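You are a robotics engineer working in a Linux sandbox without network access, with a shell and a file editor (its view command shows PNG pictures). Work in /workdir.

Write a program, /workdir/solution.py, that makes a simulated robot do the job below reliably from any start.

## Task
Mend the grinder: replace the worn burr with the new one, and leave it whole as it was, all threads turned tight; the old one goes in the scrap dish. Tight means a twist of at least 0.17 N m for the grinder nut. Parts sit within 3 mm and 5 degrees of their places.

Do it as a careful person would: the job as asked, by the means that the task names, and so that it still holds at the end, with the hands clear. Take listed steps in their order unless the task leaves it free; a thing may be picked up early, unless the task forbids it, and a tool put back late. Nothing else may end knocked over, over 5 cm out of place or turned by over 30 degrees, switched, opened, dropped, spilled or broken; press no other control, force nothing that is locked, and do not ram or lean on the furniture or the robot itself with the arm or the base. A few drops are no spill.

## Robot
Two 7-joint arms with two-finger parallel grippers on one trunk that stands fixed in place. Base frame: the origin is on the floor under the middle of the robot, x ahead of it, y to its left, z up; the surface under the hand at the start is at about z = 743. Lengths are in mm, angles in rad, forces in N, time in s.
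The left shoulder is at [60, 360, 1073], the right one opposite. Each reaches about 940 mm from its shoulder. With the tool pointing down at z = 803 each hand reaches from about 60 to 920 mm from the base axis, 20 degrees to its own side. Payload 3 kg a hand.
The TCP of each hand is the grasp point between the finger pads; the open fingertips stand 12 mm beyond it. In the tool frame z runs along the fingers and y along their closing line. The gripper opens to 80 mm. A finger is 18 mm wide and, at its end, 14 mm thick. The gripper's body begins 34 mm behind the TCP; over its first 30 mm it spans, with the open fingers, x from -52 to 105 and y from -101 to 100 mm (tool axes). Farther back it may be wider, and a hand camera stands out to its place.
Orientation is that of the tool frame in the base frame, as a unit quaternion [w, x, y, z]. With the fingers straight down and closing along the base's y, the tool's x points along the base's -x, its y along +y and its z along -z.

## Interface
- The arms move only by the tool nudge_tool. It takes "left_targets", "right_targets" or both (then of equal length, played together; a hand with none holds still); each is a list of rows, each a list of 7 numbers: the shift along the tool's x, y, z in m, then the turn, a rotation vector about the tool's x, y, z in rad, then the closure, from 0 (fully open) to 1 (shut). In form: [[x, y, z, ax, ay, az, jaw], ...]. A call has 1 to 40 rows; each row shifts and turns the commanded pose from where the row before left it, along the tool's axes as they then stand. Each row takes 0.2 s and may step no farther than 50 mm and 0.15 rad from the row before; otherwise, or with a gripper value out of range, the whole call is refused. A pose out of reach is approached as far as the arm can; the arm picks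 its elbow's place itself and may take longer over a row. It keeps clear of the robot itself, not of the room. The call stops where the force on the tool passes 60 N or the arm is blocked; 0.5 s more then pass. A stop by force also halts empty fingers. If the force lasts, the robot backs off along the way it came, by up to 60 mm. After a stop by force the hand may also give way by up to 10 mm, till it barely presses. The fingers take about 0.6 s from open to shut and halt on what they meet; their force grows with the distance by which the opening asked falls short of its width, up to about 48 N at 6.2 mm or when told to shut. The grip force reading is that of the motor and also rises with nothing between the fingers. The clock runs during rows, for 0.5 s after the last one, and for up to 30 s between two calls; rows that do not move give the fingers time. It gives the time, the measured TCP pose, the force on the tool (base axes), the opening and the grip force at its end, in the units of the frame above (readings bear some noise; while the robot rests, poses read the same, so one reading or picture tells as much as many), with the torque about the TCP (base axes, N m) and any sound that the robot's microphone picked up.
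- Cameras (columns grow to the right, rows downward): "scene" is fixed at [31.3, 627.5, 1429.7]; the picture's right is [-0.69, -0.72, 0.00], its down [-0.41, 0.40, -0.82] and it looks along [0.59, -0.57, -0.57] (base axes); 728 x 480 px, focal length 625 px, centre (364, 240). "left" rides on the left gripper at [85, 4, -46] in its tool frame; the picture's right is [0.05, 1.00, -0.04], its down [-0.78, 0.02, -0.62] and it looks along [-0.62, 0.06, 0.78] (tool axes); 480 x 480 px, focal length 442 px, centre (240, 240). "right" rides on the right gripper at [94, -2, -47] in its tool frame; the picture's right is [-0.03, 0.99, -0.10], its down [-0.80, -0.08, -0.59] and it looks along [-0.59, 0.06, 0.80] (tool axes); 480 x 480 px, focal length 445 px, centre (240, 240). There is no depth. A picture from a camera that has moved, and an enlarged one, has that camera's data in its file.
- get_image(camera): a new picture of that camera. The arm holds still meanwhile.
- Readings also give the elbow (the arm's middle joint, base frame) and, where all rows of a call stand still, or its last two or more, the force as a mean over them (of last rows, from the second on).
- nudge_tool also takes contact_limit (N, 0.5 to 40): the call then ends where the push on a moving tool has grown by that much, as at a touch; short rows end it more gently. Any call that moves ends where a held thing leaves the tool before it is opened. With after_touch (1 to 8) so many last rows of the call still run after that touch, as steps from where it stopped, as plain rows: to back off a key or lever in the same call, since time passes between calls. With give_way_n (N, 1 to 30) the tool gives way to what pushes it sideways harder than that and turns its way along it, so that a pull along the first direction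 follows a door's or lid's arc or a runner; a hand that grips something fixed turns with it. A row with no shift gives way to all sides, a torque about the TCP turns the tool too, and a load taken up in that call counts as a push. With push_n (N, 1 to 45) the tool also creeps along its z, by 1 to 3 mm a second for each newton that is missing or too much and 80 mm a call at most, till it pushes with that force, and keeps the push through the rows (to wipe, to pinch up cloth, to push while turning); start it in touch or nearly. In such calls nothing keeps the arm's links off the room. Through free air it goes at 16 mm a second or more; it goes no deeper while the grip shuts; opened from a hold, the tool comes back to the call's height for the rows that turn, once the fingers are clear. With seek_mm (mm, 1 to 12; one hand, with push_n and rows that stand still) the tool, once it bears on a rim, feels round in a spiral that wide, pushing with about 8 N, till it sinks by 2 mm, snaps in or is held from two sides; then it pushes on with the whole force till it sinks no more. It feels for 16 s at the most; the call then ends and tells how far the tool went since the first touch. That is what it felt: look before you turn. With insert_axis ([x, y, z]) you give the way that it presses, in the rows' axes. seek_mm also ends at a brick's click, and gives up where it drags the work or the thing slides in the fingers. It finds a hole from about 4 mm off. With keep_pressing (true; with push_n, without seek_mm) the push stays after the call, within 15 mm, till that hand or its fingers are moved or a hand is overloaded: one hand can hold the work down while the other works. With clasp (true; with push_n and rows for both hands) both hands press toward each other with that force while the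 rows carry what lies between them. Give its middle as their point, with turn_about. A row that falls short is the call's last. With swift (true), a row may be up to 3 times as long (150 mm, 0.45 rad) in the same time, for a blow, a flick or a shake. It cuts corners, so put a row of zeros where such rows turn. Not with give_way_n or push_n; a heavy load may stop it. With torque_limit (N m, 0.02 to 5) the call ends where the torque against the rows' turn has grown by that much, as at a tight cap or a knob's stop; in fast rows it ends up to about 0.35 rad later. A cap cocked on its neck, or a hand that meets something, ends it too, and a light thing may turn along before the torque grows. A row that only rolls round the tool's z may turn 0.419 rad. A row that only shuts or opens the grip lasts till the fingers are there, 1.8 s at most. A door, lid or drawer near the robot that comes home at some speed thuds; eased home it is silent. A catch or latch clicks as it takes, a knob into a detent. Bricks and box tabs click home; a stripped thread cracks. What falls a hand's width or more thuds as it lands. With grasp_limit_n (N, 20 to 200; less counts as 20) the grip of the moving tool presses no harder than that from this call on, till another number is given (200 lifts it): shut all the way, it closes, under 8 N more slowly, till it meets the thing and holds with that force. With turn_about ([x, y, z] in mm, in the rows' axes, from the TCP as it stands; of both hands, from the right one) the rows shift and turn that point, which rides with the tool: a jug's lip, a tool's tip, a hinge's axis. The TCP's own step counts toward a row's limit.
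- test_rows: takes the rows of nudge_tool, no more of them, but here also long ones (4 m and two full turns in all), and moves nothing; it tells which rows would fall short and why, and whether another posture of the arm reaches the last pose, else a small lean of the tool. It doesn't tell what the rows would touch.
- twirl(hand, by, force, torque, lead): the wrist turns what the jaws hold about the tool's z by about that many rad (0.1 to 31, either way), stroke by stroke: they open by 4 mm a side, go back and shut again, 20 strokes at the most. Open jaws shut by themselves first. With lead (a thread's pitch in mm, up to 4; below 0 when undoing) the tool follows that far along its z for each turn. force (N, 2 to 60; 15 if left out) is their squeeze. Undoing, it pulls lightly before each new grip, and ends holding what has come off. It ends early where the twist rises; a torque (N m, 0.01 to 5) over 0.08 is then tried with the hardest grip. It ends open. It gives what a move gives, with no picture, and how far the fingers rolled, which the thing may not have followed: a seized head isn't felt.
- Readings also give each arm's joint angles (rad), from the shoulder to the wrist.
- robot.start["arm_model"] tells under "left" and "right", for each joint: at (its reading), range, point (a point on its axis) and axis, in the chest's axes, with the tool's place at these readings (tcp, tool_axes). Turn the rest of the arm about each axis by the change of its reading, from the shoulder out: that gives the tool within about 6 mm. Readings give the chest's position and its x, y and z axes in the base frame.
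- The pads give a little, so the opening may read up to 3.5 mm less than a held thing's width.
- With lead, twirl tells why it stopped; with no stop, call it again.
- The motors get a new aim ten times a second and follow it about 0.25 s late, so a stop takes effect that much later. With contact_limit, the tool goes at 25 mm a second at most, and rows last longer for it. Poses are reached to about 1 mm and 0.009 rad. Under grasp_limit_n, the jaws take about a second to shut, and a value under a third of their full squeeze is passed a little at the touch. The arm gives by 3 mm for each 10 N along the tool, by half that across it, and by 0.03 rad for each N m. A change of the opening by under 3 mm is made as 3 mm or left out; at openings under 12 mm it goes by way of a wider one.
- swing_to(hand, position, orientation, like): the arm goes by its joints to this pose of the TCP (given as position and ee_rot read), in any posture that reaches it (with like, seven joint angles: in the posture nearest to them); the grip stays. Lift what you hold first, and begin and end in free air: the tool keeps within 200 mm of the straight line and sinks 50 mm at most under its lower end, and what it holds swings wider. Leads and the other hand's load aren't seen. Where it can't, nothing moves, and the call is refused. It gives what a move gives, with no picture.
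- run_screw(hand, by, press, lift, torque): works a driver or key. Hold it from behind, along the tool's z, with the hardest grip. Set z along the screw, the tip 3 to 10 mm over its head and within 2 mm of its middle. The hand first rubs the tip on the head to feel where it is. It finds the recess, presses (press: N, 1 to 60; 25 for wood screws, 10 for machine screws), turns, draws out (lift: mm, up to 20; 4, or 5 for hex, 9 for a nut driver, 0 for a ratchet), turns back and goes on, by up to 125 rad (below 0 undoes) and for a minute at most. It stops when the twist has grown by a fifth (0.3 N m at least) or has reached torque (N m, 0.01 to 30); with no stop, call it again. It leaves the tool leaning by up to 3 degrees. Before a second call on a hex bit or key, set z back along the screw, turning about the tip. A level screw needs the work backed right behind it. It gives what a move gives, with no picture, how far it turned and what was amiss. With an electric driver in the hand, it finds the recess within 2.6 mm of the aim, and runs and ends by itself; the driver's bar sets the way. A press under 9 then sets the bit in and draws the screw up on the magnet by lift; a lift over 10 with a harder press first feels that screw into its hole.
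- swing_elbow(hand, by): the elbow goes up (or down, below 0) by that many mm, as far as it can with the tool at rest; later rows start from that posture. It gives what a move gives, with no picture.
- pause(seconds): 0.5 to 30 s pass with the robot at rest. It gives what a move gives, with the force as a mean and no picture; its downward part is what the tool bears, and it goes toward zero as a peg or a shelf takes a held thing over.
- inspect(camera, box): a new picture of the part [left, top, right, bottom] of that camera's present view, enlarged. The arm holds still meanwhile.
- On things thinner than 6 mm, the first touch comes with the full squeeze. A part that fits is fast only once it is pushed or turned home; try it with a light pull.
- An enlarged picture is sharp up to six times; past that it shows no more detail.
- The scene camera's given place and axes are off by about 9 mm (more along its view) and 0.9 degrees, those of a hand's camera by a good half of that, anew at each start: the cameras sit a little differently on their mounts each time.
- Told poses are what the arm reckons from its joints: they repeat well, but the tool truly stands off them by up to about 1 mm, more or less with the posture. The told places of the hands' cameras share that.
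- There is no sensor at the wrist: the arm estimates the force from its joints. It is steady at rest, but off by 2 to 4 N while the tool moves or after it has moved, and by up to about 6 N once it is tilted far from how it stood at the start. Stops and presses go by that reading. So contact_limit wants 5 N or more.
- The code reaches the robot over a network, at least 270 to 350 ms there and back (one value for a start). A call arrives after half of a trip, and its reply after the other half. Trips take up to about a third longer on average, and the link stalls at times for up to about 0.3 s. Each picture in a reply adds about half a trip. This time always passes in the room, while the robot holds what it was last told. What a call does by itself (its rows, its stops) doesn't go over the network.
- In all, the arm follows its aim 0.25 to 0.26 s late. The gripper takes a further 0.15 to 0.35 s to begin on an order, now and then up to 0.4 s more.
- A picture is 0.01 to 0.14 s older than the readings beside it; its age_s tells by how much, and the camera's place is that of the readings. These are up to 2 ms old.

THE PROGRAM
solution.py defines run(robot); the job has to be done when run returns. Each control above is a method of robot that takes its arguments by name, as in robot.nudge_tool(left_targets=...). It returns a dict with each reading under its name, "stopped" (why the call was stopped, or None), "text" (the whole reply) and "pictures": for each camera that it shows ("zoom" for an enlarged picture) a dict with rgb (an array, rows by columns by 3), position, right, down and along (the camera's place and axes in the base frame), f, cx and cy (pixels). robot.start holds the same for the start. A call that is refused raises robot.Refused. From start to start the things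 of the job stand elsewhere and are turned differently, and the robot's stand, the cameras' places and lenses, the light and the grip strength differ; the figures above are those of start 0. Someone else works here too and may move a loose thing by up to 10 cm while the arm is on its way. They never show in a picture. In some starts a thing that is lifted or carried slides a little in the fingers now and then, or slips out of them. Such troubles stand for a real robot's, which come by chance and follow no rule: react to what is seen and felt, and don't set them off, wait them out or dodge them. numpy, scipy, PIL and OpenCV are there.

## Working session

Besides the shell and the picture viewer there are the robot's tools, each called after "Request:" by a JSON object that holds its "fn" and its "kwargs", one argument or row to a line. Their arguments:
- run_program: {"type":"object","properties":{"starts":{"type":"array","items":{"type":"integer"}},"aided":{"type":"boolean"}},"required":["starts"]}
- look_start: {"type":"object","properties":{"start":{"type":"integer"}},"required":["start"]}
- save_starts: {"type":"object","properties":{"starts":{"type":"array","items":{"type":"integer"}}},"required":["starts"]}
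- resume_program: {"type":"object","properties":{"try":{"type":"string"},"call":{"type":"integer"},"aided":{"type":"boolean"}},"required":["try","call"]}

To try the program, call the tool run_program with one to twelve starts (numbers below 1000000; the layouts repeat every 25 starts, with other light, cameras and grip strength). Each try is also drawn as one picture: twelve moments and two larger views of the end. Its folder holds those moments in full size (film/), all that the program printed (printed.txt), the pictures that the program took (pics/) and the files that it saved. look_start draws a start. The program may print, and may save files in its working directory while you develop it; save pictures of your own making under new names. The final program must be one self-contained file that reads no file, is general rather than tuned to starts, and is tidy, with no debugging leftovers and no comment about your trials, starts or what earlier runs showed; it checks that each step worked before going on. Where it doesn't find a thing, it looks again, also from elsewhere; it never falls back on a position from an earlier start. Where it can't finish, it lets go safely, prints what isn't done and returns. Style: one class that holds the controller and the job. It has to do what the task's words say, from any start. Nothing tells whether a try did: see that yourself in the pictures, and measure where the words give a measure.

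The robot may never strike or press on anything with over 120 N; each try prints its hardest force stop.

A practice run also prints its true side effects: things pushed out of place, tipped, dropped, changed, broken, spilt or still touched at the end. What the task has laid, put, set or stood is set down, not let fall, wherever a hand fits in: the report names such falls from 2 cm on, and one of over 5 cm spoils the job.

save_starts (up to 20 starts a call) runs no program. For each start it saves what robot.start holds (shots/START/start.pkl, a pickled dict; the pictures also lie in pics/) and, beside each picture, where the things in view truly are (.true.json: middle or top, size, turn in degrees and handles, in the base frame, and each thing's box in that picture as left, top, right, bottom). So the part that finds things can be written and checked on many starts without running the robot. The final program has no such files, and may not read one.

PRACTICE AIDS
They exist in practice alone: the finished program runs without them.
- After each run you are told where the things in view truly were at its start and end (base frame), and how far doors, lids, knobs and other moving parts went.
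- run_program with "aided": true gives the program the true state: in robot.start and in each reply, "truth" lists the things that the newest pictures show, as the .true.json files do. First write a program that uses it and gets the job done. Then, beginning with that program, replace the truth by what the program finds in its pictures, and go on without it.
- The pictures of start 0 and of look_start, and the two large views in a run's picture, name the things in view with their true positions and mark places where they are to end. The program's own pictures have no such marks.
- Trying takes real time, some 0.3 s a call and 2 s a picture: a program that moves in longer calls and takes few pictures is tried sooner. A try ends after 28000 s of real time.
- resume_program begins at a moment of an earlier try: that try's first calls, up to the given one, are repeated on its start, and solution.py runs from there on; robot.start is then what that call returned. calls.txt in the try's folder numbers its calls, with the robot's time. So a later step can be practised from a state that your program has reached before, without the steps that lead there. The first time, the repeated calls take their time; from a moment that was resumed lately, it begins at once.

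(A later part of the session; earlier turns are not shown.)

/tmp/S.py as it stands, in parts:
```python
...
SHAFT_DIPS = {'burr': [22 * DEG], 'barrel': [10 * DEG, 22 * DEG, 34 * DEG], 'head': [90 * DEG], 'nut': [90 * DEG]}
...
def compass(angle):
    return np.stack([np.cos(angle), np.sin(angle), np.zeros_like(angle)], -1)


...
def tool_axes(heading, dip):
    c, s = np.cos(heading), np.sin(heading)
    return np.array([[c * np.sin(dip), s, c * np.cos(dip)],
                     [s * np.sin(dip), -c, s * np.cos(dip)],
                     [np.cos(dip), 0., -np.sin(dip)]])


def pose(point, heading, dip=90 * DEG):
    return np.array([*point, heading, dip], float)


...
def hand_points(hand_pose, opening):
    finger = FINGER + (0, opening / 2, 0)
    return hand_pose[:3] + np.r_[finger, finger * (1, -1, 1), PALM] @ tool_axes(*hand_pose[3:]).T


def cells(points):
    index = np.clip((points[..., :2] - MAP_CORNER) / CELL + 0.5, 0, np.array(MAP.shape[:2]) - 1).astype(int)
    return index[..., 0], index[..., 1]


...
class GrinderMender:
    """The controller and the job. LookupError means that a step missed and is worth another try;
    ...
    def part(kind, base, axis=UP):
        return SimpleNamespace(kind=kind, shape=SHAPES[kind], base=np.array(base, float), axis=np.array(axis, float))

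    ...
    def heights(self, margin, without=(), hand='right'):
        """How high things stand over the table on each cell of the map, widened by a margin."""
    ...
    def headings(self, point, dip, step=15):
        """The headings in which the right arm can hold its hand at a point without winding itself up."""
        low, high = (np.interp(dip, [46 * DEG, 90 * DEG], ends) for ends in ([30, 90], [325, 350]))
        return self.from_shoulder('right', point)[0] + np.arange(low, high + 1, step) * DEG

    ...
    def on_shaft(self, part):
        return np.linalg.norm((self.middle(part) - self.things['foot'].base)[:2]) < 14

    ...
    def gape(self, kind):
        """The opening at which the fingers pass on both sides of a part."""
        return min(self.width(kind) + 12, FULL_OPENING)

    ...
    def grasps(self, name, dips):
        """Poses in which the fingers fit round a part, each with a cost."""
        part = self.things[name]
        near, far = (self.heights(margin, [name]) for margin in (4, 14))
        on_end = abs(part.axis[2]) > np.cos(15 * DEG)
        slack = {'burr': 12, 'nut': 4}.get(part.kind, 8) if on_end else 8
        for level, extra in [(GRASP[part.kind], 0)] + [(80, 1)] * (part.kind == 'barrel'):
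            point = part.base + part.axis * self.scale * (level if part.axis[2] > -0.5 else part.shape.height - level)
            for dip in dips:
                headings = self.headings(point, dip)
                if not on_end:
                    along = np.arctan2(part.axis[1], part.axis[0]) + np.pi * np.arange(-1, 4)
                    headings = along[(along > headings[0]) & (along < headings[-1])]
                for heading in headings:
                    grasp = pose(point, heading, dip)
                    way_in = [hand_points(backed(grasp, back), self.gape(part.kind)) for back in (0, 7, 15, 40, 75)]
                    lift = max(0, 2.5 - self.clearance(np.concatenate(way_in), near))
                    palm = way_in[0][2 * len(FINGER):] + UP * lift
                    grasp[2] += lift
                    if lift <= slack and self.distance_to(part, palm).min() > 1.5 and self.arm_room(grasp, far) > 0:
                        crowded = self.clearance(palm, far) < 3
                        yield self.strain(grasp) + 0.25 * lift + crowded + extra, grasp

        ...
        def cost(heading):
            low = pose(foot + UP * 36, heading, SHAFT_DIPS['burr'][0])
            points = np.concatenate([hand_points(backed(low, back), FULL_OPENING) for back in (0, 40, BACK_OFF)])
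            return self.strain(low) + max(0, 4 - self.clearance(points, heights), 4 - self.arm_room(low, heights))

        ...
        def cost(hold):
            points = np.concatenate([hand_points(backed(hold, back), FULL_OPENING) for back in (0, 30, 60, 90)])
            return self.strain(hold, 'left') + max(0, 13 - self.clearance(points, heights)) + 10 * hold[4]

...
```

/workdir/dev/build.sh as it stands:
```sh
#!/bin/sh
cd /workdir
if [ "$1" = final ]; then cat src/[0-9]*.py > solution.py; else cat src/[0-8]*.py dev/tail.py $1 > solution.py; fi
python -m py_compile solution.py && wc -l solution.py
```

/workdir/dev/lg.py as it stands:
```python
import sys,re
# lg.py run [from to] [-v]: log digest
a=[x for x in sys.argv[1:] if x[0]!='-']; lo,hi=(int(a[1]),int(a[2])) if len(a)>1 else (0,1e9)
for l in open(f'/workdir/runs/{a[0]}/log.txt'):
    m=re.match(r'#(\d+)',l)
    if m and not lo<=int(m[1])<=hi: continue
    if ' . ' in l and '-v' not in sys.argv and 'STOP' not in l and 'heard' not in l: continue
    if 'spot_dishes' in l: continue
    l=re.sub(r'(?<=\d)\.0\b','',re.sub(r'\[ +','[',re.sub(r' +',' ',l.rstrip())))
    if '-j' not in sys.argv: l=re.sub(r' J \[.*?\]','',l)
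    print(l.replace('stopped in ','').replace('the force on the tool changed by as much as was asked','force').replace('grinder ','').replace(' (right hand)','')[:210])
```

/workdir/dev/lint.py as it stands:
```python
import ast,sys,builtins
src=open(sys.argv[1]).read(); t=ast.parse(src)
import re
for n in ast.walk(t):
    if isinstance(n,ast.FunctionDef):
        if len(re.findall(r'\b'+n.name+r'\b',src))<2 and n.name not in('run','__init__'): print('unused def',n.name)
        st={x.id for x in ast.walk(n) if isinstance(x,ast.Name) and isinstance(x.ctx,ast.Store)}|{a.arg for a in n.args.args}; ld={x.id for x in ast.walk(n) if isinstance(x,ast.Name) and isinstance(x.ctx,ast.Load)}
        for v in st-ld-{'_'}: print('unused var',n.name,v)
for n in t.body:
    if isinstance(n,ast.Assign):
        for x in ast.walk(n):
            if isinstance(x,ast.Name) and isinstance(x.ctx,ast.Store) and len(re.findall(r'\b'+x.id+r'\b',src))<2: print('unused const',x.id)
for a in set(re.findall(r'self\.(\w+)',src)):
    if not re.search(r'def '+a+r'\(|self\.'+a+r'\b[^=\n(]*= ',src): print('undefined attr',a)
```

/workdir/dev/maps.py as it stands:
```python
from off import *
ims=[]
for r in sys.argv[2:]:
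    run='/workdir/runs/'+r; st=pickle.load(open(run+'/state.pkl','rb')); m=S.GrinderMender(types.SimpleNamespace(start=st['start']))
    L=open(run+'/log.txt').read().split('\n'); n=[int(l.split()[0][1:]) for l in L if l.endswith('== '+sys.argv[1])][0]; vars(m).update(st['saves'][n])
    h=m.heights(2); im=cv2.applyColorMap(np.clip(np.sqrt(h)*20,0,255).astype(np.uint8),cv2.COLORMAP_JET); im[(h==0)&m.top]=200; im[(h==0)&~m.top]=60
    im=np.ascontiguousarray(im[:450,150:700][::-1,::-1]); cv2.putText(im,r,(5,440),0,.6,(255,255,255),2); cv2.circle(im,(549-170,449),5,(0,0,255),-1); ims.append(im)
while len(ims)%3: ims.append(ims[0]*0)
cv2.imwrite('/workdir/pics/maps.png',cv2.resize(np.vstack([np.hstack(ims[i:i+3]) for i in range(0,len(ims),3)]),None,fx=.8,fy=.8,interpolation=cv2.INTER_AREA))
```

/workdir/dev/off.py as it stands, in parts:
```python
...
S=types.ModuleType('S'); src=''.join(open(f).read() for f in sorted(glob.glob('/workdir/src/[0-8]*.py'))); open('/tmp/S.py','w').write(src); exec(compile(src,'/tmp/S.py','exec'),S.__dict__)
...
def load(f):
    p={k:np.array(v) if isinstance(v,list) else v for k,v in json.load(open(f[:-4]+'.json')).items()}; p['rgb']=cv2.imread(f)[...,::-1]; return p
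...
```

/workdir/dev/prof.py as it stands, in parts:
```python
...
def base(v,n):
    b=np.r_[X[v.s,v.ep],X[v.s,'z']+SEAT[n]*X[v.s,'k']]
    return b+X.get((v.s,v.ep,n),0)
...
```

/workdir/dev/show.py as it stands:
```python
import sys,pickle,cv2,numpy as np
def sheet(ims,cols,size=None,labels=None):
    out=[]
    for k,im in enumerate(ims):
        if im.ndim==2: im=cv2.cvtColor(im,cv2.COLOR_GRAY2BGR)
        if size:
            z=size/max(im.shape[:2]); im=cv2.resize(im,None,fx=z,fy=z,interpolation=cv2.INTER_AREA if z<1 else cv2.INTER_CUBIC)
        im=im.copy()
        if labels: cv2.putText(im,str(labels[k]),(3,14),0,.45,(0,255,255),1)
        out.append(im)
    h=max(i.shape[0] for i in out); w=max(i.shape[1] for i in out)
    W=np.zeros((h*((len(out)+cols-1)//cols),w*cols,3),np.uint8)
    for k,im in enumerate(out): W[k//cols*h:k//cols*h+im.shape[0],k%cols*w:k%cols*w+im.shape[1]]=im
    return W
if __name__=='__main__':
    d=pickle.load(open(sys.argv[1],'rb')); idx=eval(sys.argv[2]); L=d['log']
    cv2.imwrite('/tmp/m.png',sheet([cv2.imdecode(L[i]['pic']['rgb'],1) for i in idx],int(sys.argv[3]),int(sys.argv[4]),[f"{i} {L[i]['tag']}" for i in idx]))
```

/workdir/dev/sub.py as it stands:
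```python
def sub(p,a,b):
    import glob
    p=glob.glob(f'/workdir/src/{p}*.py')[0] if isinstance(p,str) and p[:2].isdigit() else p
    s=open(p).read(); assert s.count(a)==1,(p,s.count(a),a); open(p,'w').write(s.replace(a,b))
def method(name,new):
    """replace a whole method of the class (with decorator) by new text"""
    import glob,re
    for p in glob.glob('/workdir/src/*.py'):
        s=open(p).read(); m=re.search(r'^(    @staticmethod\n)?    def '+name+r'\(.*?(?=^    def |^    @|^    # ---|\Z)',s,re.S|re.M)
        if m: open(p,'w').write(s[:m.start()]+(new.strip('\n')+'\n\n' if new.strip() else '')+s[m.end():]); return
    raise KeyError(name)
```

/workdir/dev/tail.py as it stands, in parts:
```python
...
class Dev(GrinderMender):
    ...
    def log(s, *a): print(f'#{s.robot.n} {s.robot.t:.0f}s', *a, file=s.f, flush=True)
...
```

View /workdir/pics/maps.png

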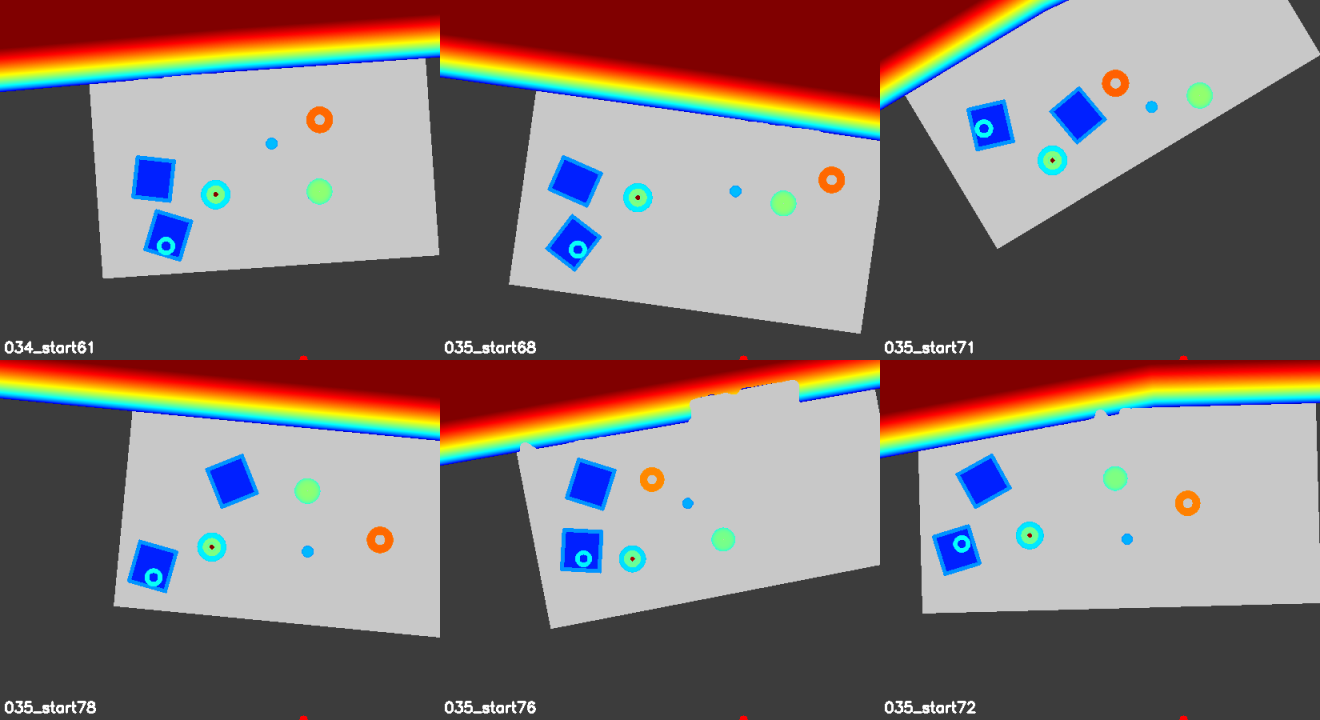

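```bash
cd /workdir && cat > dev/arm5.py <<'E'
from off import *
for r in '034_start61 035_start68 035_start71 035_start78 035_start69'.split():
    run='/workdir/runs/'+r; st=pickle.load(open(run+'/state.pkl','rb')); m=S.GrinderMender(types.SimpleNamespace(start=st['start']))
    L=open(run+'/log.txt').read().split('\n'); n=[int(l.split()[0][1:]) for l in L if l.endswith('== scrap worn burr')][0]; vars(m).update(st['saves'][n])
    p=m.things['worn burr']; f=m.things['foot']; near=m.heights(4,['worn burr']); pt=p.base+S.UP*13*m.scale
    print(r,'scale',round(m.scale,3),'burr off',p.base-f.base,'mount',m.mount[0],m.eye_at)
    for h in m.headings(pt,22*S.DEG)[:4]:
        g=S.pose(pt,h,22*S.DEG); P=S.hand_points(g,m.gape('burr')); c=P[:,2]-m.table-near[S.cells(P)]; i=c.argmin()
        print('  ',round(h/S.DEG),round(c[i],1),(P[i]-pt)@S.tool_axes(*g[3:]),'r',np.hypot(*(P[i]-f.base)[:2]).round(1),'z',(P[i,2]-m.table).round())
E
python dev/arm5.py; grep -h "close_on>grip" runs/034_start61/log.txt runs/035_start71/log.txt | cut -c1-100
```

```text
034_start61 scale 1.028 burr off [ 0.    0.   21.59] mount [ 91.59   3.5  -43.42] [ 86.78   6.78 -36.11]
   56 -11.9 [106.51  -0.   -50.95] r 7.3 z 153.0
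   71 -10.4 [106.51  -0.   -50.95] r 7.3 z 153.0
   86 -10.4 [106.51  -0.   -50.95] r 7.3 z 153.0
   101 -10.4 [106.51  -0.   -50.95] r 7.3 z 153.0
035_start68 scale 1.022 burr off [ 0.   -0.   21.45] mount [ 92.7   0.  -41.8] [ 83.06   2.99 -40.11]
   61 -11.1 [106.51  -0.   -50.95] r 7.3 z 153.0
   76 -11.1 [106.51  -0.   -50.95] r 7.3 z 153.0
   91 0.4 [-9.   25.92 12.  ] r 27.1 z 22.0
   106 -11.1 [106.51   0.   -50.95] r 7.3 z 153.0
035_start71 scale 1.042 burr off [ 0.    0.   21.89] mount [ 89.91  -3.42 -46.1 ] [ 84.57   2.17 -45.18]
   61 -13.7 [106.51  -0.   -50.95] r 7.3 z 153.0
   76 -12.1 [106.51  -0.   -50.95] r 7.3 z 153.0
   91 -12.1 [106.51  -0.   -50.95] r 7.3 z 153.0
   106 -12.1 [106.51  -0.   -50.95] r 7.3 z 153.0
035_start78 scale 1.018 burr off [ 0.   -0.   21.39] mount [ 89.61  -2.52 -47.79] [ 87.63  -0.11 -50.  ]
   56 -10.7 [106.51   0.   -50.95] r 7.3 z 152.0
   71 -9.2 [106.51   0.   -50.95] r 7.3 z 152.0
   86 -10.7 [106.51   0.   -50.95] r 7.3 z 152.0
   101 -10.7 [106.51   0.   -50.95] r 7.3 z 152.0
035_start69 scale 0.988 burr off [ 0.   -0.   20.75] mount [ 92.69  -0.5  -45.71] [ 95.68  -0.23 -51.5 ]
   57 -6.9 [106.51   0.   -50.95] r 7.3 z 151.0
   72 -6.9 [106.51  -0.   -50.95] r 7.3 z 151.0
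   87 0.0 [-9.   25.26 12.  ] r 26.4 z 21.0
   102 0.0 [-9.   25.26 12.  ] r 26.4 z 21.0
#66 138s       . close_on>grip r 1 [ 515.8 -141.4  171.3] [210  90] e [ 0.3 -0.1 -0.5] F [-1.0 -0.8 
#115 301s       . close_on>grip r 1 [ 512.9 -140.1  136.4] [206  90] e [ 0.2  0.8 -0.2] F [ 0.6 -0.5
#141 355s       . close_on>grip r 1 [ 517.5 -319.7   24.9] [65 32] e [-0.2  0.2  0.0] F [-2.3 -2.9 -
#157 388s       . close_on>grip r 1 [ 512.9 -141.4   78.1] [86 10] e [-0.0 -0.5 -0.3] F [ 0.6 -0.8 -
#179 443s       . close_on>grip r 1 [ 514.7 -141.0   37.6] [161  22] e [ 0.7 -0.4  0.6] F [-0.6 -2.3
#206 498s       . close_on>grip r 1 [384.1 -17.1  27.9] [77 26] e [ 0.3 -0.7  0.1] F [-1.0 -2.8 -3.1
#226 542s       . close_on>grip r 1 [ 698.7 -400.6   56.5] [56 10] e [-0.5 -0.2 -0.1] F [ 1.6 -1.9 -
#246 585s       . close_on>grip r 1 [ 520.3 -400.1   24.7] [175  90] e [ 0.2 -0.2  0.0] F [ 0.4 -0.1
#279 658s       . close_on>grip r 1 [ 640.2 -280.6   15.7] [158  90] e [0.2 0.4 0.2] F [-3.0 -0.6 -1
#321 749s       . close_on>grip r 1 [ 625.7 -248.4   17.4] [266  90] e [-0.3 -0.0  0.7] F [-0.6 -0.1
#66 139s       . close_on>grip r 1 [597.6 -31.6 175.1] [222  90] e [ 0.1 -0.4  0.5] F [ 1.0 -0.6  2.
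#109 286s       . close_on>grip r 1 [597.8 -32.1 138.9] [211  90] e [0.1 0.3 0.3] F [-1.2 -1.4  2.5]
#129 340s       . close_on>grip r 1 [598.5 -33.0 105.3] [91 10] e [-0.1 -0.0  0.2] F [ 1.0 -0.4  0.0
#152 400s       . close_on>grip r 1 [597.8 -33.1  37.3] [346  22] e [-0.1 -0.6  0.1] F [-1.3 -1.2  1
#191 505s       . close_on>grip r 1 [677.8 139.5  29.3] [104  50] e [ 0.2  0.1 -0.2] F [ 0.4 -0.2  0
#211 548s       . close_on>grip r 1 [ 790.3 -190.1   83.6] [73 10] e [-0.2  0.1  0.2] F [0.7 1.0 3.3
#231 593s       . close_on>grip r 1 [ 760.1 -400.2   24.2] [177  90] e [-0.0  0.2 -0.8] F [-1.1 -1.3
#264 669s       . close_on>grip r 1 [ 731.1 -280.2   15.7] [187  90] e [-0.6 -0.1  0.1] F [ 0.0 -0.6
```

```bash
cd /workdir && python - <<'E'
import sys; sys.path.insert(0,'dev')
from sub import *
sub('60','''        """Poses in which the fingers fit round a part, each with a cost."""
''','''        """Poses in which the fingers fit round a part, each with a cost. A burr on the shaft is taken a little
        short of its middle, which keeps the camera off the shaft."""
''')
sub('60','''        for level, extra in''','''        short = 3.5 * (part.kind == 'burr' and self.on_shaft(part))
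        for level, extra in''')
sub('60','grasp = pose(point, heading, dip)','grasp = pose(point - short * compass(heading), heading, dip)')
E
dev/build.sh; python dev/arm3.py | cut -c1-32 | paste - - -; cat > dev/arm6.py <<'E'
from off import *
run='/workdir/runs/035_start69'; st=pickle.load(open(run+'/state.pkl','rb')); m=S.GrinderMender(types.SimpleNamespace(start=st['start']))
L=open(run+'/log.txt').read().split('\n'); n=[int(l.split()[0][1:]) for l in L if l.endswith('== scrap worn burr')][0]; vars(m).update(st['saves'][n])
p=m.things['worn burr']; f=m.things['foot']; rng=np.random.default_rng(0); out=[]
for k in range(40):
    m.scale=rng.uniform(1.0,1.07); f.base[:2]+=rng.uniform(-1,1,2); p.base=f.base+S.UP*21*m.scale+1.8*S.compass(rng.uniform(0,3.14))
    g=sorted(m.grasps('worn burr',S.SHAFT_DIPS['burr']),key=S.RATING); out.append((len(g),round(float(g[0][0]),1)))
print(out)
E
python dev/arm6.py
```

```text
1536 solution.py
55 worn n= 20 c= 1.8 w= 60 d= 22	57 worn n= 15 c= 1.8 w= 60 d= 22	58 worn n= 17 c= 1.6 w= 60 d= 22
59 worn n=  8 c= 1.7 w= 60 d= 22	60 worn n= 20 c= 1.7 w= 60 d= 22	61 worn n= 20 c= 1.5 w= 60 d= 22
62 worn n= 15 c= 1.6 w= 60 d= 22	63 worn n= 20 c= 1.9 w= 76 d= 22	64 worn n= 12 c= 1.7 w= 60 d= 22
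65 worn n= 15 c= 1.6 w= 60 d= 22	66 worn n= 12 c= 1.7 w= 60 d= 22	67 worn n= 16 c= 1.7 w= 60 d= 22
59 worn n= 15 c= 1.7 w= 60 d= 22	68 worn n= 15 c= 1.5 w= 60 d= 22	69 worn n= 20 c= 1.6 w= 60 d= 22
70 worn n= 16 c= 1.7 w= 60 d= 22	71 worn n= 16 c= 1.5 w= 60 d= 22	72 worn n= 17 c= 1.7 w= 60 d= 22
73 worn n= 20 c= 1.7 w= 60 d= 22	74 worn n= 17 c= 1.7 w= 60 d= 22	75 worn n= 16 c= 1.7 w= 60 d= 22
76 worn n= 15 c= 1.8 w= 60 d= 22	77 worn n= 10 c= 1.6 w= 60 d= 22	78 worn n= 20 c= 1.5 w= 60 d= 22
[(20, 1.4), (20, 1.4), (20, 1.5), (20, 1.4), (18, 1.6), (20, 1.6), (19, 1.5), (19, 1.4), (20, 1.6), (20, 1.5), (20, 1.5), (20, 1.5), (20, 1.6), (20, 1.4), (20, 1.5), (19, 1.5), (20, 1.5), (20, 1.5), (19, 1.5), (19, 1.4), (20, 1.4), (20, 1.5), (20, 1.6), (20, 1.6), (20, 1.6), (20, 1.5), (20, 1.5), (20, 1.6), (18, 1.7), (20, 1.4), (19, 1.5), (20, 1.5), (20, 1.6), (20, 1.4), (20, 1.4), (20, 1.5), (20, 1.5), (19, 1.5), (20, 1.6), (20, 1.4)]
```

```bash
cd /workdir && cat > dev/odd.py <<'E'
import sys,glob,re,collections,numpy as np
C=collections.defaultdict(list); F=collections.defaultdict(list); sp=[]
for f in sorted(sum([glob.glob(f'/workdir/runs/{p}_*/log.txt') for p in sys.argv[1:]],[])):
    r=f.split('start')[1].split('/')[0]; step=''
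    for l in open(f):
        if ' == ' in l: step=l.split('== ')[1].strip()
        m=re.match(r'#(\d+) \S+ +\. (\S+) ([rl]) .* F \[(.*?)\].* J \[.*?\](.*)',l)
        if m:
            t=re.sub(r'[\d.]+','N',m[5].strip()).replace('STOP stopped in row N (right hand): ','')[:150]
            if t and 'torque' not in t: C[(step,m[2],re.sub(r'; the comm.{0,28}','',t).replace('the force on the tool changed by as much as was asked','force')[:90])].append(f'{r}#{m[1]}')
            F[(step,m[2],m[3])].append((round(np.linalg.norm(np.array(m[4].split(),float))),f'{r}#{m[1]}'))
        m=re.match(r'#(\d+) \S+ +spot (\w+) (\S+) (\w+)',l)
        if m and float(m[3])<0.6: sp.append(f'{r}#{m[1]}:{m[4]}{m[3]}')
for k,v in C.items(): print(len(v),*k,v[:4])
print([(k,max(v)) for k,v in F.items() if max(v)[0]>13]); print(sp)
E
python dev/odd.py 034 035
```

```text
11 lay_aside head set_down>creep force; the ['55#119', '57#116', '58#118', '61#144']
12 lay_aside barrel set_down>creep force; the ['55#139', '58#138', '61#163', '65#140']
21 put_on new burr feel_down>creep force; the ['55#190', '57#189', '58#192', '59#198']
14 put_on barrel feel_down>creep force; the ['55#210', '57#209', '58#214', '60#215']
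10 put_on nut screw_on>creep force; the ['55#262', '59#269', '60#267', '61#326']
10 lay_aside nut set_down>creep force; the ['57#93', '58#95', '62#103', '63#97']
6 put_on head feel_down>creep force; the ['59#237', '61#251', '62#239', '63#259']
1 lay_aside head follow>go the held thing left the tool ['61#119']
6 scrap worn burr set_down>creep force; the ['61#185', '62#171', '68#169', '71#160']
3 put_on nut follow>go the held thing left the tool ['61#281', '74#269', '74#351']
1 put_on head follow>go the held thing left the tool ['68#236']
1 scrap worn burr set_down>creep the arm was blocked (hand on something outside)something, up to N N ['70#171']
1 scrap worn burr set_down>creep the arm was blockeded the right wrist leant on something, up to N N ['70#172']
1 scrap worn burr let_go>grip the right wrist leant on something, up to N N ['70#173']
1 scrap worn burr let_go>go the right wrist leant on something, up to N N ['70#174']
1 put_on nut close_on>go the right forearm leant on something, up to N N ['74#346']
1 scrap worn burr follow>go the right forearm leant on something, up to N N ['76#160']
1 put_on barrel follow>go the held thing left the tool ['78#213']
[(('lay_aside nut', 'unscrew>steady', 'l'), (28, '65#60')), (('put_on nut', 'put_on>steady', 'l'), (28, '73#252'))]
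['61#124:foot0.56', '63#225:head0.08', '63#234:head0.16', '68#110:foot0.58', '71#176:foot0.56', '72#152:foot0.56', '74#317:nut0.06', '75#175:foot0.58']
```

```bash
cd /workdir; python dev/lint.py <(cat src/*.py) 2>&1 | tail -5; timeout 500 python dev/fake.py "[0]" 2>&1 | tail -3
```

```text
The grinder is mended.
0 [401.  62.] sim 489 cpu 17 P nut h142 d90 z163 s0.6 | R [ 148 -162] h190 d90 z12 s0.2 t0 | P head h180 d90 z130 s0.0 | R [  88 -281] h190 d90 z21 s0.2 t0 | P barr h60 d10 z74 s0.0 | R [238 -72] h70 d10 z52 s0.2 t0 | P worn h60 d22 z36 s0.0 | R [147  69] h90 d46 z24 s0.2 t24 | P new  h245 d50 z21 s2.8 | P barr h60 d10 z54 s0.0 | P head h180 d90 z23 s0.0 | P nut h180 d90 z15 s0.0
```

Request:
{"fn": "run_program", "kwargs": {
  "starts": [74,79,81,85,86,87,91,95,96,97,100,101],
  "aided": true
}}

```text
start 74: the program ran to its end; ended at 981 s after 390 calls; force stops 0; side effects: none; picture: runs/036_start74/film.png
truly, at the start (base frame, mm): grinder foot middle [534.0, -74.0, 809.0], turned -121.0 degrees; burr middle [420.0, 31.0, 743.0], turned -50.0 degrees; grinder barrel middle [534.0, -74.0, 797.0], turned -121.0 degrees; grinder head middle [534.0, -74.0, 857.0], turned -121.0 degrees; grinder nut middle [534.0, -74.0, 886.0], turned -121.0 degrees; mill scrap top [639.0, 84.0, 734.0], turned -56.0 degrees; scrap dish middle [639.0, 84.0, 736.0], turned -56.0 degrees; spares dish middle [435.0, 29.0, 736.0], turned -85.0 degrees
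truly, at the end (base frame, mm): grinder foot middle [537.0, -76.0, 809.0], turned -117.0 degrees; grinder barrel middle [537.0, -76.0, 797.0], turned -107.0 degrees; grinder head middle [537.0, -76.0, 857.0], turned -117.0 degrees; grinder nut middle [537.0, -76.0, 886.0], turned -99.0 degrees; worn burr middle [640.0, 84.0, 743.0], turned -85.0 degrees; mill scrap top [639.0, 84.0, 734.0], turned -56.0 degrees; spares dish middle [435.0, 29.0, 736.0], turned -85.0 degrees; scrap dish middle [639.0, 84.0, 736.0], turned -56.0 degrees
Trying again: the head is not where it was.
The grinder is mended.

start 79: the program ran to its end; ended at 971 s after 388 calls; force stops 0; side effects: none; picture: runs/036_start79/film.png
truly, at the start (base frame, mm): grinder foot middle [585.0, -84.0, 828.0], turned -28.0 degrees; burr middle [422.0, -8.0, 762.0], turned 58.0 degrees; grinder barrel middle [585.0, -84.0, 817.0], turned -28.0 degrees; grinder head middle [585.0, -84.0, 877.0], turned -28.0 degrees; grinder nut middle [585.0, -84.0, 906.0], turned -173.0 degrees; mill scrap top [686.0, 59.0, 753.0], turned -60.0 degrees; scrap dish middle [686.0, 59.0, 755.0], turned -60.0 degrees
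truly, at the end (base frame, mm): grinder foot middle [588.0, -87.0, 828.0], turned -26.0 degrees; grinder barrel middle [589.0, -87.0, 817.0], turned -12.0 degrees; grinder head middle [588.0, -87.0, 877.0], turned -10.0 degrees; grinder nut middle [588.0, -87.0, 906.0], turned 8.0 degrees; worn burr middle [683.0, 63.0, 762.0], turned -133.0 degrees; mill scrap top [686.0, 60.0, 753.0], turned -60.0 degrees; spares dish middle [439.0, 5.0, 755.0], turned -62.0 degrees; scrap dish middle [686.0, 60.0, 755.0], turned -60.0 degrees
Trying again: the head is not where it was.
The grinder is mended.

start 81: the program ran to its end; ended at 974 s after 390 calls; force stops 0; side effects: none; picture: runs/036_start81/film.png
truly, at the start (base frame, mm): grinder foot middle [764.0, -15.0, 821.0], turned -74.0 degrees; burr middle [457.0, 2.0, 757.0], turned 104.0 degrees; grinder barrel middle [764.0, -15.0, 809.0], turned -74.0 degrees; grinder head middle [764.0, -15.0, 869.0], turned -74.0 degrees; grinder nut middle [764.0, -15.0, 897.0], turned -74.0 degrees; mill scrap top [615.0, -33.0, 748.0], turned -75.0 degrees; scrap dish middle [615.0, -33.0, 750.0], turned -75.0 degrees; spares dish middle [455.0, 27.0, 750.0], turned -130.0 degrees
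truly, at the end (base frame, mm): grinder foot middle [767.0, -18.0, 821.0], turned -74.0 degrees; grinder barrel middle [768.0, -18.0, 809.0], turned -60.0 degrees; grinder head middle [767.0, -18.0, 869.0], turned -50.0 degrees; grinder nut middle [767.0, -18.0, 896.0], turned -131.0 degrees; worn burr middle [614.0, -33.0, 757.0], turned -67.0 degrees; mill scrap top [615.0, -33.0, 748.0], turned -75.0 degrees; scrap dish middle [615.0, -33.0, 750.0], turned -75.0 degrees; grinder leaflet middle [946.0, -40.0, 881.0], turned -89.0 degrees
Trying again: the barrel is not where it was.
The grinder is mended.

start 85: the program ran to its end; ended at 919 s after 368 calls; force stops 0; side effects: none; picture: runs/036_start85/film.png
truly, at the start (base frame, mm): grinder foot middle [501.0, 32.0, 825.0], turned -81.0 degrees; burr middle [401.0, 138.0, 760.0], turned -119.0 degrees; grinder barrel middle [501.0, 32.0, 813.0], turned -81.0 degrees; grinder head middle [501.0, 32.0, 873.0], turned -81.0 degrees; grinder nut middle [501.0, 32.0, 903.0], turned -163.0 degrees; mill scrap top [558.0, 224.0, 750.0], turned 105.0 degrees; scrap dish middle [558.0, 224.0, 752.0], turned 105.0 degrees; spares dish middle [424.0, 132.0, 752.0], turned -66.0 degrees
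truly, at the end (base frame, mm): grinder foot middle [504.0, 30.0, 825.0], turned -81.0 degrees; grinder barrel middle [506.0, 30.0, 813.0], turned -39.0 degrees; grinder head middle [505.0, 30.0, 873.0], turned -68.0 degrees; grinder nut middle [504.0, 30.0, 902.0], turned -41.0 degrees; worn burr middle [562.0, 223.0, 760.0], turned -39.0 degrees; mill scrap top [558.0, 224.0, 750.0], turned 105.0 degrees; spares dish middle [424.0, 132.0, 752.0], turned -66.0 degrees; scrap dish middle [558.0, 224.0, 752.0], turned 105.0 degrees
The grinder is mended.

start 86: the program ran to its end; ended at 886 s after 361 calls; force stops 0; side effects: none; picture: runs/036_start86/film.png
truly, at the start (base frame, mm): grinder foot middle [514.0, -139.0, 813.0], turned -116.0 degrees; burr middle [384.0, -16.0, 744.0], turned -72.0 degrees; grinder barrel middle [514.0, -139.0, 801.0], turned -116.0 degrees; grinder head middle [514.0, -139.0, 864.0], turned -116.0 degrees; grinder nut middle [514.0, -139.0, 895.0], turned 177.0 degrees; mill scrap top [552.0, 15.0, 734.0], turned -97.0 degrees
truly, at the end (base frame, mm): grinder foot middle [515.0, -142.0, 813.0], turned -117.0 degrees; grinder barrel middle [517.0, -142.0, 801.0], turned -110.0 degrees; grinder head middle [516.0, -142.0, 864.0], turned -110.0 degrees; grinder nut middle [515.0, -142.0, 894.0], turned -146.0 degrees; worn burr middle [552.0, 12.0, 744.0], turned -60.0 degrees; mill scrap top [552.0, 15.0, 734.0], turned -97.0 degrees; scrap dish middle [552.0, 15.0, 736.0], turned -97.0 degrees; spares dish middle [412.0, -21.0, 736.0], turned -107.0 degrees
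The grinder is mended.

start 87: the program ran to its end; ended at 917 s after 365 calls; force stops 0; side effects: none; picture: runs/036_start87/film.png
truly, at the start (base frame, mm): grinder foot middle [513.0, 28.0, 818.0], turned -41.0 degrees; burr middle [336.0, 95.0, 751.0], turned -8.0 degrees; grinder barrel middle [513.0, 28.0, 806.0], turned -41.0 degrees; grinder head middle [513.0, 28.0, 868.0], turned -41.0 degrees; grinder nut middle [513.0, 28.0, 897.0], turned -41.0 degrees; mill scrap top [521.0, 143.0, 742.0], turned -74.0 degrees; grinder leaflet middle [825.0, 114.0, 874.0], turned -78.0 degrees
truly, at the end (base frame, mm): grinder foot middle [515.0, 27.0, 818.0], turned -41.0 degrees; grinder barrel middle [516.0, 27.0, 806.0], turned -25.0 degrees; grinder head middle [515.0, 27.0, 868.0], turned -15.0 degrees; grinder nut middle [515.0, 27.0, 897.0], turned -23.0 degrees; worn burr middle [521.0, 144.0, 751.0], turned -144.0 degrees; mill scrap top [521.0, 143.0, 742.0], turned -74.0 degrees; scrap dish middle [521.0, 143.0, 744.0], turned -74.0 degrees; spares dish middle [347.0, 82.0, 744.0], turned -67.0 degrees; grinder leaflet middle [825.0, 114.0, 874.0], turned -78.0 degrees
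The grinder is mended.

start 91: the program ran to its end; ended at 1291 s after 521 calls; force stops 0; side effects: none; picture: runs/036_start91/film.png
truly, at the start (base frame, mm): grinder foot middle [714.0, -8.0, 814.0], turned -96.0 degrees; burr middle [504.0, 39.0, 750.0], turned -7.0 degrees; grinder barrel middle [714.0, -8.0, 802.0], turned -96.0 degrees; grinder head middle [714.0, -8.0, 861.0], turned -96.0 degrees; grinder nut middle [714.0, -8.0, 890.0], turned -144.0 degrees; mill scrap top [744.0, 132.0, 741.0], turned -77.0 degrees; scrap dish middle [744.0, 132.0, 743.0], turned -77.0 degrees; spares dish middle [520.0, 14.0, 743.0], turned -130.0 degrees
truly, at the end (base frame, mm): grinder foot middle [718.0, -14.0, 814.0], turned -98.0 degrees; burr middle [718.0, -14.0, 766.0], turned -34.0 degrees; grinder barrel middle [718.0, -15.0, 802.0], turned -90.0 degrees; grinder head middle [718.0, -14.0, 861.0], turned -90.0 degrees; grinder nut middle [718.0, -14.0, 888.0], turned -121.0 degrees; worn burr middle [747.0, 134.0, 750.0], turned -81.0 degrees; mill scrap top [744.0, 132.0, 741.0], turned -77.0 degrees; spares dish middle [520.0, 14.0, 743.0], turned -130.0 degrees; scrap dish middle [744.0, 132.0, 743.0], turned -77.0 degrees
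Trying again: the worn burr is not where it was.
Trying again: the nut slipped out of the fingers.
The grinder is mended.

start 95: the program ran to its end; ended at 937 s after 361 calls; force stops 0; side effects: none; picture: runs/036_start95/film.png
truly, at the start (base frame, mm): grinder foot middle [587.0, -62.0, 824.0], turned -71.0 degrees; burr middle [398.0, 71.0, 759.0], turned 137.0 degrees; grinder barrel middle [587.0, -62.0, 813.0], turned -71.0 degrees; grinder head middle [587.0, -62.0, 873.0], turned -71.0 degrees; grinder nut middle [587.0, -62.0, 901.0], turned -71.0 degrees; mill scrap top [681.0, 127.0, 750.0], turned -71.0 degrees; spares dish middle [412.0, 67.0, 752.0], turned -77.0 degrees; scrap dish middle [681.0, 127.0, 752.0], turned -71.0 degrees
truly, at the end (base frame, mm): grinder foot middle [592.0, -65.0, 824.0], turned -71.0 degrees; grinder barrel middle [594.0, -65.0, 813.0], turned -70.0 degrees; grinder head middle [593.0, -65.0, 873.0], turned -70.0 degrees; grinder nut middle [592.0, -65.0, 901.0], turned -95.0 degrees; worn burr middle [687.0, 123.0, 759.0], turned 165.0 degrees; mill scrap top [681.0, 127.0, 750.0], turned -71.0 degrees
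The grinder is mended.

start 96: the program ran to its end; ended at 810 s after 339 calls; force stops 0; side effects: none; picture: runs/036_start96/film.png
truly, at the start (base frame, mm): grinder foot middle [598.0, -31.0, 829.0], turned -97.0 degrees; burr middle [678.0, 139.0, 759.0], turned -107.0 degrees; grinder barrel middle [598.0, -31.0, 817.0], turned -97.0 degrees; grinder head middle [598.0, -31.0, 881.0], turned -97.0 degrees; grinder nut middle [598.0, -31.0, 912.0], turned -135.0 degrees; mill scrap top [711.0, -96.0, 749.0], turned -50.0 degrees
truly, at the end (base frame, mm): grinder foot middle [596.0, -32.0, 829.0], turned -99.0 degrees; burr middle [596.0, -32.0, 777.0], turned -13.0 degrees; grinder barrel middle [597.0, -32.0, 817.0], turned -109.0 degrees; grinder head middle [596.0, -32.0, 881.0], turned -90.0 degrees; grinder nut middle [596.0, -32.0, 911.0], turned -103.0 degrees; worn burr middle [711.0, -96.0, 759.0], turned -135.0 degrees; mill scrap top [711.0, -96.0, 749.0], turned -50.0 degrees; scrap dish middle [711.0, -96.0, 751.0], turned -50.0 degrees
The grinder is mended.

start 97: the program ran to its end; ended at 859 s after 348 calls; force stops 0; side effects: none; picture: runs/036_start97/film.png
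truly, at the start (base frame, mm): grinder foot middle [560.0, 25.0, 823.0], turned -109.0 degrees; burr middle [540.0, 194.0, 758.0], turned -87.0 degrees; grinder barrel middle [560.0, 25.0, 811.0], turned -109.0 degrees; grinder head middle [560.0, 25.0, 870.0], turned -109.0 degrees; grinder nut middle [560.0, 25.0, 899.0], turned 155.0 degrees; mill scrap top [698.0, 141.0, 749.0], turned -151.0 degrees; spares dish middle [524.0, 208.0, 751.0], turned -73.0 degrees; scrap dish middle [698.0, 141.0, 751.0], turned -151.0 degrees
truly, at the end (base frame, mm): grinder foot middle [562.0, 24.0, 823.0], turned -110.0 degrees; burr middle [563.0, 24.0, 774.0], turned 36.0 degrees; grinder barrel middle [564.0, 24.0, 811.0], turned -96.0 degrees; grinder head middle [563.0, 24.0, 870.0], turned -99.0 degrees; grinder nut middle [562.0, 24.0, 898.0], turned -119.0 degrees; worn burr middle [699.0, 141.0, 758.0], turned -98.0 degrees; mill scrap top [698.0, 141.0, 749.0], turned -151.0 degrees; spares dish middle [524.0, 208.0, 751.0], turned -73.0 degrees
The grinder is mended.

start 100: the program ran to its end; ended at 891 s after 360 calls; force stops 0; side effects: none; picture: runs/036_start100/film.png
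truly, at the start (base frame, mm): grinder foot middle [401.0, 61.0, 821.0], turned -144.0 degrees; burr middle [390.0, 204.0, 756.0], turned -31.0 degrees; grinder barrel middle [401.0, 61.0, 810.0], turned -144.0 degrees; grinder head middle [401.0, 61.0, 870.0], turned -144.0 degrees; grinder nut middle [401.0, 61.0, 899.0], turned -78.0 degrees; mill scrap top [549.0, 132.0, 747.0], turned -172.0 degrees; box leaflet middle [923.0, -260.0, 880.0], turned -80.0 degrees; spares dish middle [388.0, 219.0, 749.0], turned -82.0 degrees
truly, at the end (base frame, mm): grinder foot middle [401.0, 59.0, 821.0], turned -143.0 degrees; grinder barrel middle [403.0, 58.0, 809.0], turned -133.0 degrees; grinder head middle [402.0, 59.0, 870.0], turned -133.0 degrees; grinder nut middle [401.0, 59.0, 898.0], turned -150.0 degrees; worn burr middle [548.0, 133.0, 756.0], turned 60.0 degrees; mill scrap top [549.0, 132.0, 747.0], turned -172.0 degrees; scrap dish middle [549.0, 132.0, 749.0], turned -172.0 degrees; spares dish middle [388.0, 219.0, 749.0], turned -82.0 degrees
The grinder is mended.

start 101: the program ran to its end; ended at 824 s after 342 calls; force stops 0; side effects: none; picture: runs/036_start101/film.png
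truly, at the start (base frame, mm): grinder foot middle [500.0, -80.0, 819.0], turned -54.0 degrees; burr middle [501.0, 41.0, 757.0], turned 162.0 degrees; grinder barrel middle [500.0, -80.0, 808.0], turned -54.0 degrees; grinder head middle [500.0, -80.0, 866.0], turned -54.0 degrees; grinder nut middle [500.0, -80.0, 894.0], turned -55.0 degrees; mill scrap top [688.0, 22.0, 748.0], turned 73.0 degrees; spares dish middle [523.0, 45.0, 750.0], turned -94.0 degrees; scrap dish middle [688.0, 22.0, 750.0], turned 73.0 degrees
truly, at the end (base frame, mm): grinder foot middle [501.0, -82.0, 819.0], turned -53.0 degrees; burr middle [501.0, -83.0, 772.0], turned 78.0 degrees; grinder barrel middle [502.0, -84.0, 808.0], turned -42.0 degrees; grinder head middle [501.0, -83.0, 866.0], turned -42.0 degrees; grinder nut middle [501.0, -82.0, 893.0], turned -49.0 degrees; worn burr middle [689.0, 22.0, 757.0], turned -67.0 degrees; mill scrap top [689.0, 23.0, 748.0], turned 73.0 degrees; spares dish middle [523.0, 45.0, 750.0], turned -94.0 degrees
The grinder is mended.
```

```bash
cd /workdir; python dev/odd.py 036; grep -n "TRUE grinder foot" runs/036_*/log.txt | sed 's/runs.036_//; s/.log.txt//; s/  */ /g' | cut -c1-110; python dev/lg.py 036_start91 140 460 | grep -v "twist\|turn_down\|spot True\|find_stack\|TRUE nut" | cut -c1-150 | head -120
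```

```text
5 lay_aside barrel set_down>creep force; the ['100#141', '81#147', '86#139', '95#145']
9 put_on new burr feel_down>creep force; the ['100#195', '101#188', '74#200', '79#200']
8 put_on barrel feel_down>creep force; the ['100#215', '101#208', '74#220', '85#224']
3 put_on head feel_down>creep force; the ['100#234', '74#264', '87#243']
4 put_on nut screw_on>creep force; the ['100#266', '86#270', '87#275', '91#426']
5 lay_aside nut set_down>creep force; the ['101#95', '81#102', '86#97', '87#103']
7 lay_aside head set_down>creep force; the ['101#118', '74#126', '81#125', '85#120']
3 scrap worn burr set_down>creep force; the ['81#169', '91#167', '95#171']
1 put_on nut follow>go the held thing left the tool ['91#340']
1 put_on nut set_down>creep force; the ['91#370']
[(('lay_aside nut', 'unscrew>steady', 'l'), (28, '95#60')), (('put_on nut', 'put_on>steady', 'l'), (27, '85#262')), (('put_on nut', 'screw_on>work_nut', 'r'), (17, '86#266'))]
['74#230:head0.04', '74#239:head0.05', '79#184:foot0.55', '79#233:head0.05', '79#241:head0.09', '81#208:barrel0.09', '81#216:barrel0.08', '81#219:foot0.59', '85#143:barrel0.07', '91#65:foot0.54', '91#176:worn0.46', '91#194:worn0.05', '91#203:worn0.03', '96#168:foot0.57']
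start74:40:#59 127s TRUE grinder foot [536.0, -76.0, 809.0] tilt 0 yaw -121.0
start74:353:#283 728s TRUE grinder foot [536.0, -77.0, 809.0] tilt 0 yaw -121.0
start74:488:#373 949s TRUE grinder foot [537.0, -76.0, 809.0] tilt 0 yaw -117.0
start81:464:#363 929s TRUE grinder foot [767.0, -18.0, 821.0] tilt 0 yaw -74.0
start91:618:#501 1244s TRUE grinder foot [718.0, -14.0, 814.0] tilt 0 yaw -98.0
#140 381s TRUE barrel [732, -430, 834] tilt 0 yaw -122
#141 385s TRUE barrel [730, -430, 783] tilt 0 yaw -122
#143 389s set_down ->
#143 389s lay_aside barrel -> False
#143 389s == lay_aside barrel
#144 389s find barrel -> barrel [730 -430.1 782] tilt 0 err [0 -0.1 -1] truetilt 0
#144 389s lay_aside barrel -> True
#144 389s == scrap worn burr
#154 420s find worn burr -> worn burr [715.7 -10 766.5] tilt 0 err [-0.3 -0 0.5] truetilt 0
#161 440s pick worn burr -> True
#162 444s TRUE worn burr [717, -10, 925] tilt 0 yaw -98
#164 446s TRUE worn burr [705, -32, 925] tilt 0 yaw -99
#165 455s TRUE worn burr [636, -187, 838] tilt 6 yaw -105
#166 462s TRUE worn burr [581, -310, 777] tilt 10 yaw -110
#167 465s TRUE worn burr [581, -310, 750] tilt 10 yaw -111
#167 465s . set_down>creep r 8 [579.9 -313.1 20.6] [75 32] e [0 0 0] F [-2.2 3.2 -2.9] Tz -0.25 op 36 STOP row 8: force; the
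#168 466s TRUE worn burr [582, -313, 746] tilt 0 yaw -112
#169 468s set_down ->
#169 468s scrap worn burr -> False
#169 468s == scrap worn burr
#176 483s spot False 0.46 worn burr [580.6 -310.3 745.8] tilt 0 err [-1.4 2.7 -0.2] truetilt 0
#189 506s confirm worn burr -> worn burr [581.6 -312.8 746.5] tilt 1 err [-0.4 0.2 0.5] truetilt 0
#189 506s hunt worn burr ->
#189 506s find worn burr -> worn burr [581.6 -312.8 746.5] tilt 1 err [-0.4 0.2 0.5] truetilt 0
#193 514s TRUE worn burr [531, -378, 746] tilt 0 yaw -112
#194 514s spot False 0.05 worn burr [581.5 -312.9 746.5] tilt 1 err [50.5 65.1 0.5] truetilt 0
#194 514s !! pick worn burr LookupError('the worn burr is not where it was')
#194 514s !! scrap worn burr LookupError('the worn burr is not where it was')
#196 522s recover ->
#196 522s == scrap worn burr
#203 537s spot False 0.03 worn burr [581.5 -312.9 746.5] tilt 1 err [50.5 65.1 0.5] truetilt 0
#216 559s confirm worn burr -> worn burr: none
#224 577s confirm worn burr -> worn burr [530 -377.6 746.7] tilt 1 err [-1 0.4 0.7] truetilt 0
#224 577s hunt worn burr ->
#224 577s find worn burr -> worn burr [530 -377.6 746.7] tilt 1 err [-1 0.4 0.7] truetilt 0
#231 590s pick worn burr -> True
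#233 594s TRUE worn burr [618, -173, 787] tilt 8 yaw -96
#234 602s TRUE worn burr [669, -49, 856] tilt 12 yaw -90
#235 611s TRUE worn burr [718, 65, 888] tilt 17 yaw -83
#236 618s TRUE worn burr [746, 132, 781] tilt 20 yaw -79
#237 621s TRUE worn burr [746, 133, 755] tilt 20 yaw -79
#238 623s TRUE worn burr [747, 134, 750] tilt 0 yaw -81
#239 625s set_down ->
#239 625s scrap worn burr -> False
#239 625s == scrap worn burr
#240 625s not in reach right [738.3 127.6 989.7] [95.7 60]
#248 662s not in reach right [686.4 86 885.7] [215.7 95]
#252 678s find worn burr -> worn burr [746.1 133.1 749.8] tilt 0 err [-0.9 -0.9 -0.2] truetilt 0
#252 678s scrap worn burr -> True
#252 678s == put_on new burr
#259 688s find new burr -> new burr [503.5 38.9 750.3] tilt 1 err [-0.5 -0.1 0.3] truetilt 0
#266 704s pick new burr -> True
#268 709s TRUE burr [715, -9, 926] tilt 0 yaw -36
#269 712s TRUE burr [716, -9, 873] tilt 0 yaw -37
#270 717s TRUE burr [716, -12, 806] tilt 10 yaw -36
#271 720s TRUE burr [716, -12, 769] tilt 9 yaw -36
#272 722s TRUE burr [715, -10, 766] tilt 0 yaw -33
#273 724s slide_on ->
#273 724s put_on new burr -> False
#273 724s == put_on new burr
#274 724s find new burr -> new burr [714.6 -10.7 766.2] tilt 0 err [-0.4 -0.7 0.2] truetilt 0
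#274 724s put_on new burr -> True
#274 724s == put_on barrel
#278 728s find barrel -> barrel [729.9 -430.4 782] tilt 0 err [-0.1 -0.4 -1] truetilt 0
#286 748s pick barrel -> True
#288 754s TRUE barrel [716, -13, 986] tilt 0 yaw -82
#289 759s TRUE barrel [716, -12, 909] tilt 0 yaw -82
#290 764s TRUE barrel [715, -12, 842] tilt 0 yaw -82
#291 767s TRUE barrel [715, -12, 802] tilt 0 yaw -82
#291 767s . feel_down>creep r 12 [715.4 -9 71.3] [88 10] e [0 0 0] F [-2.3 2.1 -0.3] Tz -0.1 op 49.4 STOP row 12: force; the
#293 771s slide_on ->
#293 771s put_on barrel -> False
#293 771s == put_on barrel
#294 771s find barrel -> barrel [714.9 -11 802] tilt 0 err [-0.1 -0 0] truetilt 0
#294 771s put_on barrel -> True
#294 771s == put_on head
#298 776s find head -> head [700.6 -249.6 756.9] tilt 0 err [-0.4 0.4 -1.1] truetilt 0
#305 791s pick head -> True
#307 795s TRUE head [716, -11, 940] tilt 0 yaw -87
#309 800s TRUE head [716, -10, 884] tilt 0 yaw -87
#310 802s TRUE head [716, -9, 861] tilt 0 yaw -87
#312 806s slide_on ->
#312 806s put_on head -> False
#312 806s == put_on head
#313 806s find head -> head [715.1 -9.9 860.6] tilt 0 err [-0.9 0.1 -0.4] truetilt 0
#313 806s put_on head -> True
#313 806s == put_on nut
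#318 818s find nut -> nut [579.5 -159.7 744.2] tilt 0 err [-0.5 0.3 -0.8] truetilt 0
#330 851s TRUE barrel [717, -12, 802] tilt 0 yaw -89
#330 851s TRUE head [717, -11, 861] tilt 0 yaw -88
#330 851s steady ->
#338 868s pick nut -> True
#340 871s . follow>go r 22 [633.2 -101.4 86] [256 90] e [0 0 0] F [-0.2 0.5 -1.9] Tz -0.1 op 0 STOP row 10: the held thing left the tool; the commande
#340 871s !! screw_on LookupError('the nut slipped out of the fingers')
#340 871s !! put_on nut LookupError('the nut slipped out of the fingers')
#347 889s recover ->
#347 889s == put_on nut
#360 909s confirm nut -> nut [616.5 -102.2 744.5] tilt 179 err [-0.5 -0.2 -0.5] truetilt 180
#360 909s hunt nut ->
#360 909s find nut -> nut [616.5 -102.2 744.5] tilt 179 err [-0.5 -0.2 -0.5] truetilt 180
#367 921s pick nut -> True
#370 932s . set_down>creep r 9 [556.4 -198.3 15.1] [129 38] e [0 0 0] F [-0.4 2 0.4] Tz 0.18 op 21.6 STOP row 9: force; the
#372 936s set_down ->
#372 936s put_on nut -> False
#372 936s == put_on nut
#382 954s confirm nut -> nut [551.5 -192.1 748.3] tilt 89 err [-0.5 -0.1 0.3] truetilt 88
#382 954s find nut -> nut [551.5 -192.1 748.3] tilt 89 err [-0.5 -0.1 0.3] truetilt 88
#389 968s pick nut -> True
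#394 981s set_down ->
#394 981s put_on nut -> False
#394 981s == put_on nut
#401 994s find nut -> nut [549.9 -190.2 744.2] tilt 0 err [-0.1 -1.2 -0.8] truetilt 0
#413 1025s steady ->
#421 1042s pick nut -> True
#426 1053s . screw_on>creep r 5 [720.2 -13 164] [340 90] e [0 0 0] F [-2.7 -1 -0.1] Tz 0.11 op 21.6 STOP row 5: force; the
```

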